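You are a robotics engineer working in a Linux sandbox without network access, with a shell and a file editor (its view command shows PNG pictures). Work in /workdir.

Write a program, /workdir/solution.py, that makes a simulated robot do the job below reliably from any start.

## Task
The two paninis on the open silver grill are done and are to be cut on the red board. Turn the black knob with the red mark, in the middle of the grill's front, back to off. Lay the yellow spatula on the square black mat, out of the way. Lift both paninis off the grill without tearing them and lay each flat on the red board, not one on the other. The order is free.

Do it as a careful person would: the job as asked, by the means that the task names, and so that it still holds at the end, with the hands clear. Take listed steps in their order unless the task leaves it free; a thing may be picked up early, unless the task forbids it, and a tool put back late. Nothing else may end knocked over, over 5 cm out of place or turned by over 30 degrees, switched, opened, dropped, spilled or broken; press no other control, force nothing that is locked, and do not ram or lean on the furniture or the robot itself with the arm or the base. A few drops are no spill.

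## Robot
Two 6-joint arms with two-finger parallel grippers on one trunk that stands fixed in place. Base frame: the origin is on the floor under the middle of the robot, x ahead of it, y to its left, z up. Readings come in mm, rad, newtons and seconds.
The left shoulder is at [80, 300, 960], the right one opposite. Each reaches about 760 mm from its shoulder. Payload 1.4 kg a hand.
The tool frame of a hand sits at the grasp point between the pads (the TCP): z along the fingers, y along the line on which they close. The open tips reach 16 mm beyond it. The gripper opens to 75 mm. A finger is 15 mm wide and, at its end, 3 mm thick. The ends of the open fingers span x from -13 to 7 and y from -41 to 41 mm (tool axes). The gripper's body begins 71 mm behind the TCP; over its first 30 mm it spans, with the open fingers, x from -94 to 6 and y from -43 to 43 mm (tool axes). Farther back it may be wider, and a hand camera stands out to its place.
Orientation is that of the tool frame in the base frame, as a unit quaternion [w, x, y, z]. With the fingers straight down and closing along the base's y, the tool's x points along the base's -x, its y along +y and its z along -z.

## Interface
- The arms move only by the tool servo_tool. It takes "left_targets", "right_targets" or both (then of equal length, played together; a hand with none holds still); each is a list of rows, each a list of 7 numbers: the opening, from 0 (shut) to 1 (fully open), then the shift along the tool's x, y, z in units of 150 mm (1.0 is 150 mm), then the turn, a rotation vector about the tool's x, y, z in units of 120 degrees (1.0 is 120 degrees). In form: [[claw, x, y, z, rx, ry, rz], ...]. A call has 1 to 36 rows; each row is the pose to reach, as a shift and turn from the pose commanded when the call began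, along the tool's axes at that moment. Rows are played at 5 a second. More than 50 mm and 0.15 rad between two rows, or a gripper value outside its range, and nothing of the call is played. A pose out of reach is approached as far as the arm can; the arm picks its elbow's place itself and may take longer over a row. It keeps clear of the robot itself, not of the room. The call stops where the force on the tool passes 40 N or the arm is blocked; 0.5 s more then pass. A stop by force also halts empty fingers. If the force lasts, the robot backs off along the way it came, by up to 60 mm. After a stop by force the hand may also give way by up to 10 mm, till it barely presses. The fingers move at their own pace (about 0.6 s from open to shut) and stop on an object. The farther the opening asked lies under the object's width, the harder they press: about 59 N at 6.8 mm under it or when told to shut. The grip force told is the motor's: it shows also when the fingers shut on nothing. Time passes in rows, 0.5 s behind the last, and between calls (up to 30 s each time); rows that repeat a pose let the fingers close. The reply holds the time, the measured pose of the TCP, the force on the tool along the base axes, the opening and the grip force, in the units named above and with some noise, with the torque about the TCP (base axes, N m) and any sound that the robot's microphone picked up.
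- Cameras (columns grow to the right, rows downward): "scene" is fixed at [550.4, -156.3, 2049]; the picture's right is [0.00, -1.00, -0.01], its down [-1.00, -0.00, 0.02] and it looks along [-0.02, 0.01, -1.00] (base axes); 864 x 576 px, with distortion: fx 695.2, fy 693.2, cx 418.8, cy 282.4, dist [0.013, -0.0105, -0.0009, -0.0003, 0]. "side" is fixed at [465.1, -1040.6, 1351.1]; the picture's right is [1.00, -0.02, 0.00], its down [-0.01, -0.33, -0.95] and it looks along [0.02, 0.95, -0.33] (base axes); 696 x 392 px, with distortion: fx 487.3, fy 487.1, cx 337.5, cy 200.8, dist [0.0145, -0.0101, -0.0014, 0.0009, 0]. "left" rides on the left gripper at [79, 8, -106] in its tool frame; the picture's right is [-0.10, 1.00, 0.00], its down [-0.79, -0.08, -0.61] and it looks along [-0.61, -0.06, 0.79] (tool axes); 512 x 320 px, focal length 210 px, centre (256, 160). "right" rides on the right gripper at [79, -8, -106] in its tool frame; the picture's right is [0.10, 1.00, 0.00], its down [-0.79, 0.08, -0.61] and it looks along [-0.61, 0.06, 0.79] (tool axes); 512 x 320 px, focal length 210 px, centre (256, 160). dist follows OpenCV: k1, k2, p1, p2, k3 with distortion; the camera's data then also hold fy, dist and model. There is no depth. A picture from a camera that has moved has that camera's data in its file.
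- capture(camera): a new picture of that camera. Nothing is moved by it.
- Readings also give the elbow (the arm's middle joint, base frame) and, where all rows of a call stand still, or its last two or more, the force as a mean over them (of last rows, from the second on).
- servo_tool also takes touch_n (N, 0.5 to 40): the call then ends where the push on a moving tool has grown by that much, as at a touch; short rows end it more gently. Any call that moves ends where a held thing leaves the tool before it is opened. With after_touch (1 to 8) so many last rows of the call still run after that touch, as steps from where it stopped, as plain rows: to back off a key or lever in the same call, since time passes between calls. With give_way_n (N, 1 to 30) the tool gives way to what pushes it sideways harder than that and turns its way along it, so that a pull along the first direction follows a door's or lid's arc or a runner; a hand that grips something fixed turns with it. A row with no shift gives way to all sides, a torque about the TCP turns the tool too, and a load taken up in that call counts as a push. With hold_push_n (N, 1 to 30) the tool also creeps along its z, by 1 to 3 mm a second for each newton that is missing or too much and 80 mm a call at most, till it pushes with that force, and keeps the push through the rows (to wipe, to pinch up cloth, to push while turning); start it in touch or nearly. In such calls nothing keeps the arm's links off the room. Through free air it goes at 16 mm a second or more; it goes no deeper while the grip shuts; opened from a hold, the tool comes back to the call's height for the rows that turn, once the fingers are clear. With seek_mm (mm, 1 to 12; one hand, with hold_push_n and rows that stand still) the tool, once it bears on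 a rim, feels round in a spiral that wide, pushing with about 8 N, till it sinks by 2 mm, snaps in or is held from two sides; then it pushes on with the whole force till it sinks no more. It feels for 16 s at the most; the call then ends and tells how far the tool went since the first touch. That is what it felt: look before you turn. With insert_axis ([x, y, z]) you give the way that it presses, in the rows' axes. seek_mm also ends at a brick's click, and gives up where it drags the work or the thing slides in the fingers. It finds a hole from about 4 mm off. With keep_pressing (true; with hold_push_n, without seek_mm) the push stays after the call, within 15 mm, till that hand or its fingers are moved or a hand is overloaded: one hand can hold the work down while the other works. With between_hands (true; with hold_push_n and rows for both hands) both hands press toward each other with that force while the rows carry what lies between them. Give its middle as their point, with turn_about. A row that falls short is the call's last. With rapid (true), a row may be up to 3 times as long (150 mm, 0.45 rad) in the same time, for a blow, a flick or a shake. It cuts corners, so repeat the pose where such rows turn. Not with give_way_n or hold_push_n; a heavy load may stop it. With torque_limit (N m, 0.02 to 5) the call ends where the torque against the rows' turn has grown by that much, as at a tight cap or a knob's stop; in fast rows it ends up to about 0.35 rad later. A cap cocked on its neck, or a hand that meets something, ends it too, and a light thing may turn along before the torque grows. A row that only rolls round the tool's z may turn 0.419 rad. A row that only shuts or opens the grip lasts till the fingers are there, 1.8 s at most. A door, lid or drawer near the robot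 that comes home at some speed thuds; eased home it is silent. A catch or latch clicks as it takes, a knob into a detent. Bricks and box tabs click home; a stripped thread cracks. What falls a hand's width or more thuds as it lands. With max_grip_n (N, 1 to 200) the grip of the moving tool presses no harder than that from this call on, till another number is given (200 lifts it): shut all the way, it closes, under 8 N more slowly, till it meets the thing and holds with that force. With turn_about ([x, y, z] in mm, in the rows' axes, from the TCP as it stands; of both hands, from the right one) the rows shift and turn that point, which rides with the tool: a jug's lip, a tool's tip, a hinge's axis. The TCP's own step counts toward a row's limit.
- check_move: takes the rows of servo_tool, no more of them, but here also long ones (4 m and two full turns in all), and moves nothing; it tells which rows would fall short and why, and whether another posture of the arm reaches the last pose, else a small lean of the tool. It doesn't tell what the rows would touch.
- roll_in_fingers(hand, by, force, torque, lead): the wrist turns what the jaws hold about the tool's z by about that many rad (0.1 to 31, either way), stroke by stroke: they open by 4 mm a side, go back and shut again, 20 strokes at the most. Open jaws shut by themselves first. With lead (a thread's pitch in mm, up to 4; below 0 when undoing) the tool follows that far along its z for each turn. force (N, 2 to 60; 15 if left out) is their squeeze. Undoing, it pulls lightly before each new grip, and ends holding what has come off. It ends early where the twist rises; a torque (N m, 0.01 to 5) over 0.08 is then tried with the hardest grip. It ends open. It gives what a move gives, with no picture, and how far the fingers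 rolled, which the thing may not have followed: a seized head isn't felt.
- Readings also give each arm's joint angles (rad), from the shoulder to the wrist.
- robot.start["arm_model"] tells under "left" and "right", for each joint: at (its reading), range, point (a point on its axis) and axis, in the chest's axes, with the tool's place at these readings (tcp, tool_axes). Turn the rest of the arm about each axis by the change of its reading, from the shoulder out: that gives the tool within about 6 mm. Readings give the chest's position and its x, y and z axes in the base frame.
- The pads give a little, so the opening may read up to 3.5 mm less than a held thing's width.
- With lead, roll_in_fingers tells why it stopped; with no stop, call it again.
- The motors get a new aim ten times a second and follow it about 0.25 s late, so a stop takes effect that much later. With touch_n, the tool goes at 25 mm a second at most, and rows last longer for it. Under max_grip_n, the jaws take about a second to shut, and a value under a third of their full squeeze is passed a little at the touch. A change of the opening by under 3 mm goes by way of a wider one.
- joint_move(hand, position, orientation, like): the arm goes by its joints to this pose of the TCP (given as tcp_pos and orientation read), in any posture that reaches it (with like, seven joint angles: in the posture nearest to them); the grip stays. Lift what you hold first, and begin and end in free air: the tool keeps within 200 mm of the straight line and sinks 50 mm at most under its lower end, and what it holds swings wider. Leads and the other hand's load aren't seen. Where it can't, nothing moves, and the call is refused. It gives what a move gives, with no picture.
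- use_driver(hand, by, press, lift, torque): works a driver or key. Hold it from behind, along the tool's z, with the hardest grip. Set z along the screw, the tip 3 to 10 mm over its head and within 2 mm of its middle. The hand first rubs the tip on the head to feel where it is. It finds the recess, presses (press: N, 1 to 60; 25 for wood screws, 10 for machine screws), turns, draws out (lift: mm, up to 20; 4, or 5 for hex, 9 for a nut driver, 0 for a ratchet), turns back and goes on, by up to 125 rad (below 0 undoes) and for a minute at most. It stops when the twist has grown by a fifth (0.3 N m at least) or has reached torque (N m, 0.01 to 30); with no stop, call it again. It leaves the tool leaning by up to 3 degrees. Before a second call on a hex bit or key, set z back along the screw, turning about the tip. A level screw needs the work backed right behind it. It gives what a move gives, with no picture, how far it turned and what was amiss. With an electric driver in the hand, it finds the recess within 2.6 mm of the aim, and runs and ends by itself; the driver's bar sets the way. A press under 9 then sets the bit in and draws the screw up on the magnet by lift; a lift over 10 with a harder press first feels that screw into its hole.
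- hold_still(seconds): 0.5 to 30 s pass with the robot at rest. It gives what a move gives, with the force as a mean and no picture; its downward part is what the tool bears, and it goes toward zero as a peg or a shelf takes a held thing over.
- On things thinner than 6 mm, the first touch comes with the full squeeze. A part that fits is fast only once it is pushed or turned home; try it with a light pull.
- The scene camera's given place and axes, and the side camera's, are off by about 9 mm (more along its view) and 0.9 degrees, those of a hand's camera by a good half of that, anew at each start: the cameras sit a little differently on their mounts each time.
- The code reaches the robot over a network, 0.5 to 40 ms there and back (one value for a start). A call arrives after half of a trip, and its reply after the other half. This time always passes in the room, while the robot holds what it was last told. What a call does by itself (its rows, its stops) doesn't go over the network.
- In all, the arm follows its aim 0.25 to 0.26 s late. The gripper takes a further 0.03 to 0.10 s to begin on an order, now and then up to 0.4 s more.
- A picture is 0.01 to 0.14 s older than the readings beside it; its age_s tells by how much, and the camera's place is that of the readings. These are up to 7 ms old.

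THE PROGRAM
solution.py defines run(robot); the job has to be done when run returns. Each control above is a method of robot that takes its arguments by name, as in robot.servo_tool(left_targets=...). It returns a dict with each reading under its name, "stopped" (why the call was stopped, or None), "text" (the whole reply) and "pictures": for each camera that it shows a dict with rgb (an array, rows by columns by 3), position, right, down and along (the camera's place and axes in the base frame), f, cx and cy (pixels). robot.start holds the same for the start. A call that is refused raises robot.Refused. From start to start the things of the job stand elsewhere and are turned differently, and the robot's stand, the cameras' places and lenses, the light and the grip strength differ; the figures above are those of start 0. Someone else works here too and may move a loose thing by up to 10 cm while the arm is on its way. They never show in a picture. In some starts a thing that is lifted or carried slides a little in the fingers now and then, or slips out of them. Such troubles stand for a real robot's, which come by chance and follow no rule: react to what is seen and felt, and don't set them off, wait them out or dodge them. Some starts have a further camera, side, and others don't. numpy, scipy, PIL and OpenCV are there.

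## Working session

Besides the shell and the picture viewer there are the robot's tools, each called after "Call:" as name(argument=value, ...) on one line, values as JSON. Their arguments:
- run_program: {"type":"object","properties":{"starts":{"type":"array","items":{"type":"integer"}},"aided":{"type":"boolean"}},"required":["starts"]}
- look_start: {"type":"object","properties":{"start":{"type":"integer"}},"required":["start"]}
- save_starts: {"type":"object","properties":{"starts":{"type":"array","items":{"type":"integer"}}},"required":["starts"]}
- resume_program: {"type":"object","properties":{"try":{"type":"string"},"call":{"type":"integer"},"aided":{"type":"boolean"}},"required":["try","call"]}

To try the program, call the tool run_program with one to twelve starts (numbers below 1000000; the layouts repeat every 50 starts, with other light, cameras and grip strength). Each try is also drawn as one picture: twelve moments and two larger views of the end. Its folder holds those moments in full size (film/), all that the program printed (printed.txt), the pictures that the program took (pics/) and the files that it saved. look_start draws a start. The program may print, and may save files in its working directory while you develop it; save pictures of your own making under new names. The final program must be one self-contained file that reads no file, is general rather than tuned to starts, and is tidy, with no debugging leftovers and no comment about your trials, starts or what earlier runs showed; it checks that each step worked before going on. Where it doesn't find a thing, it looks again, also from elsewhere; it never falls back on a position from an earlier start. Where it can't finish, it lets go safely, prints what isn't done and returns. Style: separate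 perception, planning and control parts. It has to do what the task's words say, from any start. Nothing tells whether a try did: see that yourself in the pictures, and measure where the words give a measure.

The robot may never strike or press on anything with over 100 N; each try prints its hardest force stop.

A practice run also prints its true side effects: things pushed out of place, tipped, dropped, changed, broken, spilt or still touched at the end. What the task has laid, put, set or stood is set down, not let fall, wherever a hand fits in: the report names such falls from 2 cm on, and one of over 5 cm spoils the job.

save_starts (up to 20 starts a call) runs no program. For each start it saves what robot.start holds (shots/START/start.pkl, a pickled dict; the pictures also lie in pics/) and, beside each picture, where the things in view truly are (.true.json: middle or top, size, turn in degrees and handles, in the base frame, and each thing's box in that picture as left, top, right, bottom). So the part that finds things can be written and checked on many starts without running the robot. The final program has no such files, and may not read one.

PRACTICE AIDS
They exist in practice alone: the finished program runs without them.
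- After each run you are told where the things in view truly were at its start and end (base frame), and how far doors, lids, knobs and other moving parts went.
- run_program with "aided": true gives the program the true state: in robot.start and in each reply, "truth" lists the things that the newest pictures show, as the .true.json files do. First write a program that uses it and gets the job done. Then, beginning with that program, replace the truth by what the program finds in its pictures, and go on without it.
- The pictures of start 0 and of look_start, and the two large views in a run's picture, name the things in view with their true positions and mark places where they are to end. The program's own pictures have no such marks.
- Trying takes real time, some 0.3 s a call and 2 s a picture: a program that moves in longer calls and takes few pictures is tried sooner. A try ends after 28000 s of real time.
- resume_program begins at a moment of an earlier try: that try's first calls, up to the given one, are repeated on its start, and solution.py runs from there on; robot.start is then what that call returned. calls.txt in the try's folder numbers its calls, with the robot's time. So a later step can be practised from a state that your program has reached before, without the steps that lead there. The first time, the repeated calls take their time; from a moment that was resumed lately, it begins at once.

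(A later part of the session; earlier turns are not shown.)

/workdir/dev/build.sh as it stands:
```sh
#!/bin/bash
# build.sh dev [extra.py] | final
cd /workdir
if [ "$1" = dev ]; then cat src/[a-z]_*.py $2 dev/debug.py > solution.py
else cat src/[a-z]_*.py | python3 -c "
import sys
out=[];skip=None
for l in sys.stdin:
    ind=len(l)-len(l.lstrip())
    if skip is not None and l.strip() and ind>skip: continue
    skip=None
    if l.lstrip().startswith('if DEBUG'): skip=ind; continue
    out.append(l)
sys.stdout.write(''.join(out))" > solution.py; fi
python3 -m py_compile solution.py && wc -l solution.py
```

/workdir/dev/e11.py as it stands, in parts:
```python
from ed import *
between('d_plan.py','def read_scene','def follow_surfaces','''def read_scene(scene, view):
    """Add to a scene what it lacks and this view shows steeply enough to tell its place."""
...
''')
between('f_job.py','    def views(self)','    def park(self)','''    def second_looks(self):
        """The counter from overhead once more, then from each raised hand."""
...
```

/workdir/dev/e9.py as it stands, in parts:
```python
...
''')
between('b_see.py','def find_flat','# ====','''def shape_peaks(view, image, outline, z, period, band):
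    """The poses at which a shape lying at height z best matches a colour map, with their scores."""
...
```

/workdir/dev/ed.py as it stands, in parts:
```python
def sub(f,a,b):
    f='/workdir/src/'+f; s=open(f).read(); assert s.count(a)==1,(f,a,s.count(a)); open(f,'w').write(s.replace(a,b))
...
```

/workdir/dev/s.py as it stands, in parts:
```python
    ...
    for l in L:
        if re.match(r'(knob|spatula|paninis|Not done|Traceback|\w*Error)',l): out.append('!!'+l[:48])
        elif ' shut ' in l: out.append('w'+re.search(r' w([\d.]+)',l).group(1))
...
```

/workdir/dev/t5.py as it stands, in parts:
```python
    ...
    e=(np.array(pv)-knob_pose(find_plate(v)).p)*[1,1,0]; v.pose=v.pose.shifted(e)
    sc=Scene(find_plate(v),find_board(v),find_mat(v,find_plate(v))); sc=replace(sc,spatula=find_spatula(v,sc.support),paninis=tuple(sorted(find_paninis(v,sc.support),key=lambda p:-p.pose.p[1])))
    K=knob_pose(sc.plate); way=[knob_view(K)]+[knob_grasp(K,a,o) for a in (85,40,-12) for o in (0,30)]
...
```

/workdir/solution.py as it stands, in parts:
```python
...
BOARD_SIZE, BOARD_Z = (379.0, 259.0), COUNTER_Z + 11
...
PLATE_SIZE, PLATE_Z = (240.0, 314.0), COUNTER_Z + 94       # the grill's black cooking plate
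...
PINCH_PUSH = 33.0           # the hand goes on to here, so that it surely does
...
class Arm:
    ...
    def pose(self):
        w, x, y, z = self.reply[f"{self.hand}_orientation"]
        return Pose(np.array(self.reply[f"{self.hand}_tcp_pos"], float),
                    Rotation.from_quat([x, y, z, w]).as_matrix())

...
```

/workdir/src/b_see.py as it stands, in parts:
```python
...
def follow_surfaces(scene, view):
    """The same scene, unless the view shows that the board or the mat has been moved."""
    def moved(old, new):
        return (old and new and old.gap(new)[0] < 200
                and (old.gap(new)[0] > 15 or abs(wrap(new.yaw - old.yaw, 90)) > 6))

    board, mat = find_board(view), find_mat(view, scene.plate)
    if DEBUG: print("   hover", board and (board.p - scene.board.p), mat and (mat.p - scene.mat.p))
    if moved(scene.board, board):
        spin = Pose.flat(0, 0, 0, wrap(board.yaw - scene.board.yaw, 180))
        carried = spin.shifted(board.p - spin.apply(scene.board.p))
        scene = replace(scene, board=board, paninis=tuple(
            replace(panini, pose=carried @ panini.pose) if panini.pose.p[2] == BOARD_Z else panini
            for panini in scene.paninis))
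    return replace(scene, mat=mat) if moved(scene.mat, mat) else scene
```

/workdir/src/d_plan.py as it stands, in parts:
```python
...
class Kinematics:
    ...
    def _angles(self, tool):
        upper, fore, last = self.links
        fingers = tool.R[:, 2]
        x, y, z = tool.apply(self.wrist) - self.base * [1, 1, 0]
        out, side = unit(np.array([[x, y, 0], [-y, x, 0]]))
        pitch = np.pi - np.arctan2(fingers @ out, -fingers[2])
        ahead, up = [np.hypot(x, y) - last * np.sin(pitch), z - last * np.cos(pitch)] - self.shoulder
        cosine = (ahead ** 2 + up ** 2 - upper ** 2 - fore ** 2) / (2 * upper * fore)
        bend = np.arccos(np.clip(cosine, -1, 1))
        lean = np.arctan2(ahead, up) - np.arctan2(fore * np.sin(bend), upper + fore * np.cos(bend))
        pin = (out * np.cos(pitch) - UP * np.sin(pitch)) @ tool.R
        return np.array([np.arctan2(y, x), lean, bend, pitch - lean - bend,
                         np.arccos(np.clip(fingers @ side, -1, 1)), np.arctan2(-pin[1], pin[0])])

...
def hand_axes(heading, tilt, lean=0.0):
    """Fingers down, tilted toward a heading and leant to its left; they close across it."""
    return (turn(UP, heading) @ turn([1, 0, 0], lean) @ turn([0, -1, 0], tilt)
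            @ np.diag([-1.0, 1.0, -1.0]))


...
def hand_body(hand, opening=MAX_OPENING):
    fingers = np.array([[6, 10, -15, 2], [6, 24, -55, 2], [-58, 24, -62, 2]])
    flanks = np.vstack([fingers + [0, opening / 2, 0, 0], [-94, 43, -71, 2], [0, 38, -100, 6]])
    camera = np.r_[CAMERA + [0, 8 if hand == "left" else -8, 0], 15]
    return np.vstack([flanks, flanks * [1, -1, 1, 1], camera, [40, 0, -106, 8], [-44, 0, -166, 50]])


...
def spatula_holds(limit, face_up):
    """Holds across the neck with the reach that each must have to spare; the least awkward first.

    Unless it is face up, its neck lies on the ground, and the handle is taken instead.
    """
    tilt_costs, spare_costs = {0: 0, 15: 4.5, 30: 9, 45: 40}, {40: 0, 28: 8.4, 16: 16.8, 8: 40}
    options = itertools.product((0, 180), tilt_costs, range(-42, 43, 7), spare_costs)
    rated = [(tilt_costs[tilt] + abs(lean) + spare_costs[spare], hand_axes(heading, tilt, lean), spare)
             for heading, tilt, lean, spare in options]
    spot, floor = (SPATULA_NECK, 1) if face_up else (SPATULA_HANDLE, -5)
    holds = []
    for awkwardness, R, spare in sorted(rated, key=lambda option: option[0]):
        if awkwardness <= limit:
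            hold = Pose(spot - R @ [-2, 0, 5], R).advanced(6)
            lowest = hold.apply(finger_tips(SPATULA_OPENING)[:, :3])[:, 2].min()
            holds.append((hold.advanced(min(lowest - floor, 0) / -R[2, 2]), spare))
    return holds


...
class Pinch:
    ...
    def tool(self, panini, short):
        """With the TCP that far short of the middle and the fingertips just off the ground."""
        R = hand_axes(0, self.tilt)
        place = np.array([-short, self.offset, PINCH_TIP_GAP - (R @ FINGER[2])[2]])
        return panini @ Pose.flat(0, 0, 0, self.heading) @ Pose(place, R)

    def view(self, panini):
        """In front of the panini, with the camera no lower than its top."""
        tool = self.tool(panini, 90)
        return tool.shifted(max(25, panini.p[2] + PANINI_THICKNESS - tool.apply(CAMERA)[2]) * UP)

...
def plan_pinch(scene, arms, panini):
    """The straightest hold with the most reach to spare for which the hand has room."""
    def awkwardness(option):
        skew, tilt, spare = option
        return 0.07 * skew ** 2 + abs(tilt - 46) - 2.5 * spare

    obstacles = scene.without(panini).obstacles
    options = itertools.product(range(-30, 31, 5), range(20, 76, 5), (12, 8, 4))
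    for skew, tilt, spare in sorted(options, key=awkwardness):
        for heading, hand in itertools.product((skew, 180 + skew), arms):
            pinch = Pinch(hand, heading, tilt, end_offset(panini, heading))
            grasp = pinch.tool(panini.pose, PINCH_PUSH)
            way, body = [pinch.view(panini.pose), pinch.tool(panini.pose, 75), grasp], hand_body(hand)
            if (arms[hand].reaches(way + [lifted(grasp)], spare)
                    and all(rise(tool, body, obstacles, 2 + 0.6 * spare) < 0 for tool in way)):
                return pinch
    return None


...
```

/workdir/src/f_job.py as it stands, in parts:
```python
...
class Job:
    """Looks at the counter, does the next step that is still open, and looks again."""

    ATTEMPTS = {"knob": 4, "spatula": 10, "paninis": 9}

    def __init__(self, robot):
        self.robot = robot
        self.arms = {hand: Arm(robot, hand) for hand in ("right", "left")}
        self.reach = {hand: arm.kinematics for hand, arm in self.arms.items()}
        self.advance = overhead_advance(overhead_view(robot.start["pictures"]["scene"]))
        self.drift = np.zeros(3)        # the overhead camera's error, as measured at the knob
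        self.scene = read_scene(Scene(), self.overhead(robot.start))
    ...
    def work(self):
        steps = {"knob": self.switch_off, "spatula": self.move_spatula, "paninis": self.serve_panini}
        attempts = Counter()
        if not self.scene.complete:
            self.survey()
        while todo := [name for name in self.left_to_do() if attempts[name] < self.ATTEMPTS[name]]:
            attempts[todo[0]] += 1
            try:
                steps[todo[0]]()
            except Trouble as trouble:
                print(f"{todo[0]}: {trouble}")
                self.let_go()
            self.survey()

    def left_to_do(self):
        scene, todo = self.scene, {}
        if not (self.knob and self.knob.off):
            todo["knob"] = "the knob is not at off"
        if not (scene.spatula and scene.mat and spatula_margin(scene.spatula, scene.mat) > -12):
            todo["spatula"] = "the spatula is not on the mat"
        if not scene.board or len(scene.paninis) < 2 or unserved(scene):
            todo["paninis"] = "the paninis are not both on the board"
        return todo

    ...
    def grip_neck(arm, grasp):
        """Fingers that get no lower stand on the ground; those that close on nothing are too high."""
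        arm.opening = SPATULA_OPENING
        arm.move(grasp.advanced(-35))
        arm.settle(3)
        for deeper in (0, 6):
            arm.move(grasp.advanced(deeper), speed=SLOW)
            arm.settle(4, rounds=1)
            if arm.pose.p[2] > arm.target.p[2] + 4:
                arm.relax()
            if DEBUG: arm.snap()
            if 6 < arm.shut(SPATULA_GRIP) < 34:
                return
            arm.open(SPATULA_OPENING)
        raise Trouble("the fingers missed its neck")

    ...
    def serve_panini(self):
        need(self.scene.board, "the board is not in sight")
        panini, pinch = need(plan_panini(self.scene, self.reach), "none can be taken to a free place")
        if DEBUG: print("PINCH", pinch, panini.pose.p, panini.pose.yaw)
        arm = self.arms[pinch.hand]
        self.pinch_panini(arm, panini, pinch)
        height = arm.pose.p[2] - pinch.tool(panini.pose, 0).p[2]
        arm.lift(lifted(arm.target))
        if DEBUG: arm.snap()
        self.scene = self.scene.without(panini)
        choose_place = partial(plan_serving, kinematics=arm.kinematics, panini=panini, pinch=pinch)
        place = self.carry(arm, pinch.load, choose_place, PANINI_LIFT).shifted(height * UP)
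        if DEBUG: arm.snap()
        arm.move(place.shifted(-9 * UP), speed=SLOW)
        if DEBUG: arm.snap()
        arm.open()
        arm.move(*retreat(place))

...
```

```bash
cd /workdir/dev; cat > e12.py <<'E'
from ed import *
sub('d_plan.py','''        ahead, up = [np.hypot(x, y) - last * np.sin(pitch), z - last * np.cos(pitch)] - self.shoulder
''','''        ahead = np.hypot(x, y) - last * np.sin(pitch) - self.shoulder[0]
        up = z - last * np.cos(pitch) - self.shoulder[1]
''')
sub('d_plan.py','''    rated = [(tilt_costs[tilt] + abs(lean) + spare_costs[spare], hand_axes(heading, tilt, lean), spare)
             for heading, tilt, lean, spare in options]
''','''    rated = [(tilt_costs[tilt] + abs(lean) + spare_costs[spare], (heading, tilt, lean), spare)
             for heading, tilt, lean, spare in options]
''')
sub('d_plan.py','''    for awkwardness, R, spare in sorted(rated, key=lambda option: option[0]):
        if awkwardness <= limit:
''','''    for awkwardness, angles, spare in sorted(rated, key=lambda option: option[0]):
        if awkwardness <= limit:
            R = hand_axes(*angles)
''')
sub('d_plan.py','''            grasp = pinch.tool(panini.pose, PINCH_PUSH)
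            way, body = [pinch.view(panini.pose), pinch.tool(panini.pose, 75), grasp], hand_body(hand)
''','''            grasp, body = pinch.tool(panini.pose, PINCH_PUSH), hand_body(hand)
            way = [pinch.view(panini.pose), pinch.tool(panini.pose, 75), grasp]
''')
sub('f_job.py','''        steps = {"knob": self.switch_off, "spatula": self.move_spatula, "paninis": self.serve_panini}
''','''        steps = {"knob": self.switch_off, "spatula": self.move_spatula, "panini": self.serve_panini}
''')
sub('f_job.py','"spatula": 10, "paninis": 9','"spatula": 10, "panini": 9')
sub('f_job.py','todo["paninis"]','todo["panini"]')
sub('f_job.py','"""Fingers that get no lower stand on the ground; those that close on nothing are too high."""','"""Fingers that get no lower are on the ground; those that meet nothing are too high."""')
sub('f_job.py','"none can be taken to a free place"','"none can be taken to the board"')
sub('b_see.py','''        scene = replace(scene, board=board, paninis=tuple(
            replace(panini, pose=carried @ panini.pose) if panini.pose.p[2] == BOARD_Z else panini
            for panini in scene.paninis))
''','''        scene = replace(scene, board=board, paninis=tuple(
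            replace(panini, pose=carried @ panini.pose) if panini.pose.p[2] < PLATE_Z else panini
            for panini in scene.paninis))
''')
E
python3 e12.py; sed -i 's/(knob|spatula|paninis|Not done/(knob|spatula|panini|Giving|Not done/' s.py; sed -i 's/find_spatula(v,sc.support)/find_spatula(v,sc)/; s/find_paninis(v,sc.support)/find_paninis(v,sc)/' t5.py; cd ..; dev/build.sh final; awk 'length>100 {print FNR": "length": "$0}' solution.py; dev/build.sh dev; cat dev/lib.py; cd dev; time python3 t28.py 0 16; python3 t5.py 0 8 p
```

```text
1493 solution.py
1557 solution.py
import glob
DEBUG=False
for _f in sorted(glob.glob('/workdir/src/[a-z]_*.py')): exec(compile(open(_f).read(),_f,'exec'))
from mont import *
import json,time
np.set_printoptions(precision=1,suppress=True,linewidth=170)
def quat(q): return Rotation.from_quat([q[1],q[2],q[3],q[0]]).as_matrix()
def tcp(d,h): return Pose(np.array(d[h+'_tcp_pos'],float),quat(d[h+'_orientation']))
class Run:
        s.path=path; s.start=d=pickle.load(open(path+'/start.pkl','rb'))
        s.cam={h:HandCamera(d['pictures'][h],tcp(d,h),d[h+'_gripper_width']) for h in ('left','right')}
        s.files=sorted(glob.glob(path+'/c[0-9][0-9]_*.pkl'))
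        s.adv=overhead_advance(overhead_view(d['pictures']['scene']))
    def get(s,n):
        f=[f for f in s.files if f'/c{n:02d}_' in f][0]; r=pickle.load(open(f,'rb')); h=list(r['pictures'])[0]; d=r['reading']
        v=overhead_view(r['pictures'][h],s.adv) if h=='scene' else s.cam[h].view(r['pictures'][h],tcp(d,h),d[h+'_gripper_width'])
        return v,r
def things(r,name): return [t for t in r.get('truth',[]) if t['name']==name and 'centre' in t]
  0 | off [25. -7.] | e mat [ 5. -1.] -1 | atula [-0. -0.] -1 | plate [-2.  3.] | anini [-6.  1.] -55 | anini [-6.  2.] -36
  1 | off [-6.  2.] | e mat [-5. -1.] 1 | atula [1. 0.] 1 | plate [9. 4.] | anini [8. 3.] -53 | anini [5. 3.] -34
  2 | off [-5. -6.] | e mat [-4. -1.] 0 | atula [1. 0.] 1 | plate [8. 3.] | anini [9. 2.] -54 | anini [5. 4.] -34
  3 | off [-9. -4.] | e mat [4. 0.] -1 | atula [-0.  1.] -0 | plate [1. 0.] | anini [-2.  3.] -35 | anini [-1.  2.] -55
  4 | off [-21.   8.] | e mat [-1.  1.] -0 | atula [0. 1.] 0 | plate [6. 1.] | anini [5. 2.] -54 | anini [3. 3.] -35
  5 | off [ 1. -3.] | e mat [-0. -1.] -0 | atula [-1.  1.] -0 | plate [5. 1.] | anini [-0.  2.] -54 | anini [-1.  3.] -36
  6 | off [-24. -18.] | e mat [ 2. -2.] -1 | atula [1. 0.] -1 | plate [5. 3.] | anini [2. 2.] -55 | anini [2. 3.] -34
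  7 | off [ 8. -2.] | e mat [ 0. -1.] 0 | atula [1. 0.] 0 | plate [3. 2.] | anini [3. 3.] -54 | anini [1. 4.] -35
  8 | off [23.  9.] | e mat [0. 3.] 0 | atula [-0. -0.] -0 | plate [4. 2.] | anini [1. 0.] -54 | anini [-2.  2.] -37
  9 | off [-1.  7.] | e mat [4. 2.] -1 | atula [-0.  1.] -1 | plate [-0. -0.] | anini [-4.  2.] -35 | anini [-4.  1.] -55
 10 | off [3. 9.] | e mat [-2.  1.] 1 | atula [-0. -0.] 0 | plate [7. 4.] | anini [4. 3.] -54 | anini [2. 3.] -36
 11 | off [  3. -19.] | e mat [ 3. -1.] -1 | atula [ 1. -1.] -0 | plate [1. 3.] | anini [ 1. -0.] -56 | anini [-0.  2.] -36
 12 | off [15. -1.] | e mat [-6.  0.] 1 | atula [-1.  1.] 1 | plate [10.  2.] | anini [7. 2.] -53 | anini [3. 3.] -34
 13 | off [ 3. -6.] | e mat [1. 2.] 0 | atula [-1.  1.] -0 | plate [ 4. -0.] | anini [-1.  2.] -54 | anini [-1.  2.] -35
 14 | off [21.  1.] | e mat [-1.  1.] 0 | atula [-1. -1.] -0 | plate [5. 4.] | anini [0. 1.] -55 | anini [-2.  3.] -38
 15 | off [  1. -23.] | e mat [ 1. -3.] -0 | atula [-1.  0.] -1 | plate [ 5. -3.] | anini [1. 0.] -55 | anini [-0.  3.] -35
[264.  252.3  74. ] [ -44.    -0.  -166.3] [ 20. 960.] [-0.0, 0.0, 0.24, -0.24, 0.0, -0.0] [-0.0, -0.0, 0.0, -0.0, 0.0, -0.0]
[264.  252.2  74. ] [ -44.     0.  -166.3] [ 20. 960.] [-0.0, 0.0, 0.24, -0.24, 3.142, -0.0] [0.0001, -0.0, 0.0001, -0.0001, 0.0001, 0.0001]
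0 knob True -24 r 44 t15 l21 [450.   0. 918.] 80 | l 64 t30 l28 [588. 146. 916.] 125 | 0.5s 0 45 [54. 20.] -30 45 60 | 10 55 [-93. -22.] -30 50 32 | 1.1s
1 knob True -24 r 44 t0 l21 [450.  30. 918.] 120 | l 52 t30 l0 [457. 208. 916.] 125 | 0.2s 0 45 [54. 22.] -30 45 60 | 10 55 [-92. -24.] -30 50 34 | 1.0s
2 knob True -24 r 52 t0 l21 [450.   0. 918.] 120 | l 52 t30 l7 [486. 186. 916.] 155 | 0.2s 0 45 [53. 22.] -30 45 60 | 10 55 [-93. -25.] -30 50 33 | 1.1s
3 knob True -24 r 40 t0 l28 [480.   0. 916.] 140 | l 28 t30 l0 [533. 231. 916.] 133 | 0.2s 0 45 [54. 20.] -30 45 61 | 10 55 [-93. -23.] -30 50 34 | 1.1s
4 knob True -24 r 52 t0 l42 [475. 147. 916.] 127 | 0.1s 0 45 [54. 21.] -30 45 59 | 10 55 [-93. -24.] -30 50 33 | 1.1s
5 knob True -24 r 44 t0 l28 [480. -30. 916.] 100 | l 56 t30 l21 [538. 238. 916.] 93 | 0.2s 0 45 [44. 11.] -30 50 68 | 10 50 [-101.  -13.] -45 45 30 | 1.0s
6 knob True -24 r 48 t0 l21 [450.   0. 916.] 120 | l 40 t30 l0 [545. 208. 916.] 179 | 0.2s 0 45 [54. 20.] -30 45 61 | 10 55 [-93. -23.] -30 50 35 | 1.1s
7 knob True -24 r 44 t15 l21 [420.   0. 918.] 80 | l 44 t30 l7 [493. 157. 916.] 134 | 0.2s 0 45 [54. 21.] -30 45 61 | 10 55 [-93. -24.] -30 50 32 | 1.1s
real	0m12.001s
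user	0m22.787s
sys	0m0.455s
```

```bash
cd /workdir; dev/build.sh final; grep -c DEBUG solution.py
```

```text
1493 solution.py
0
```

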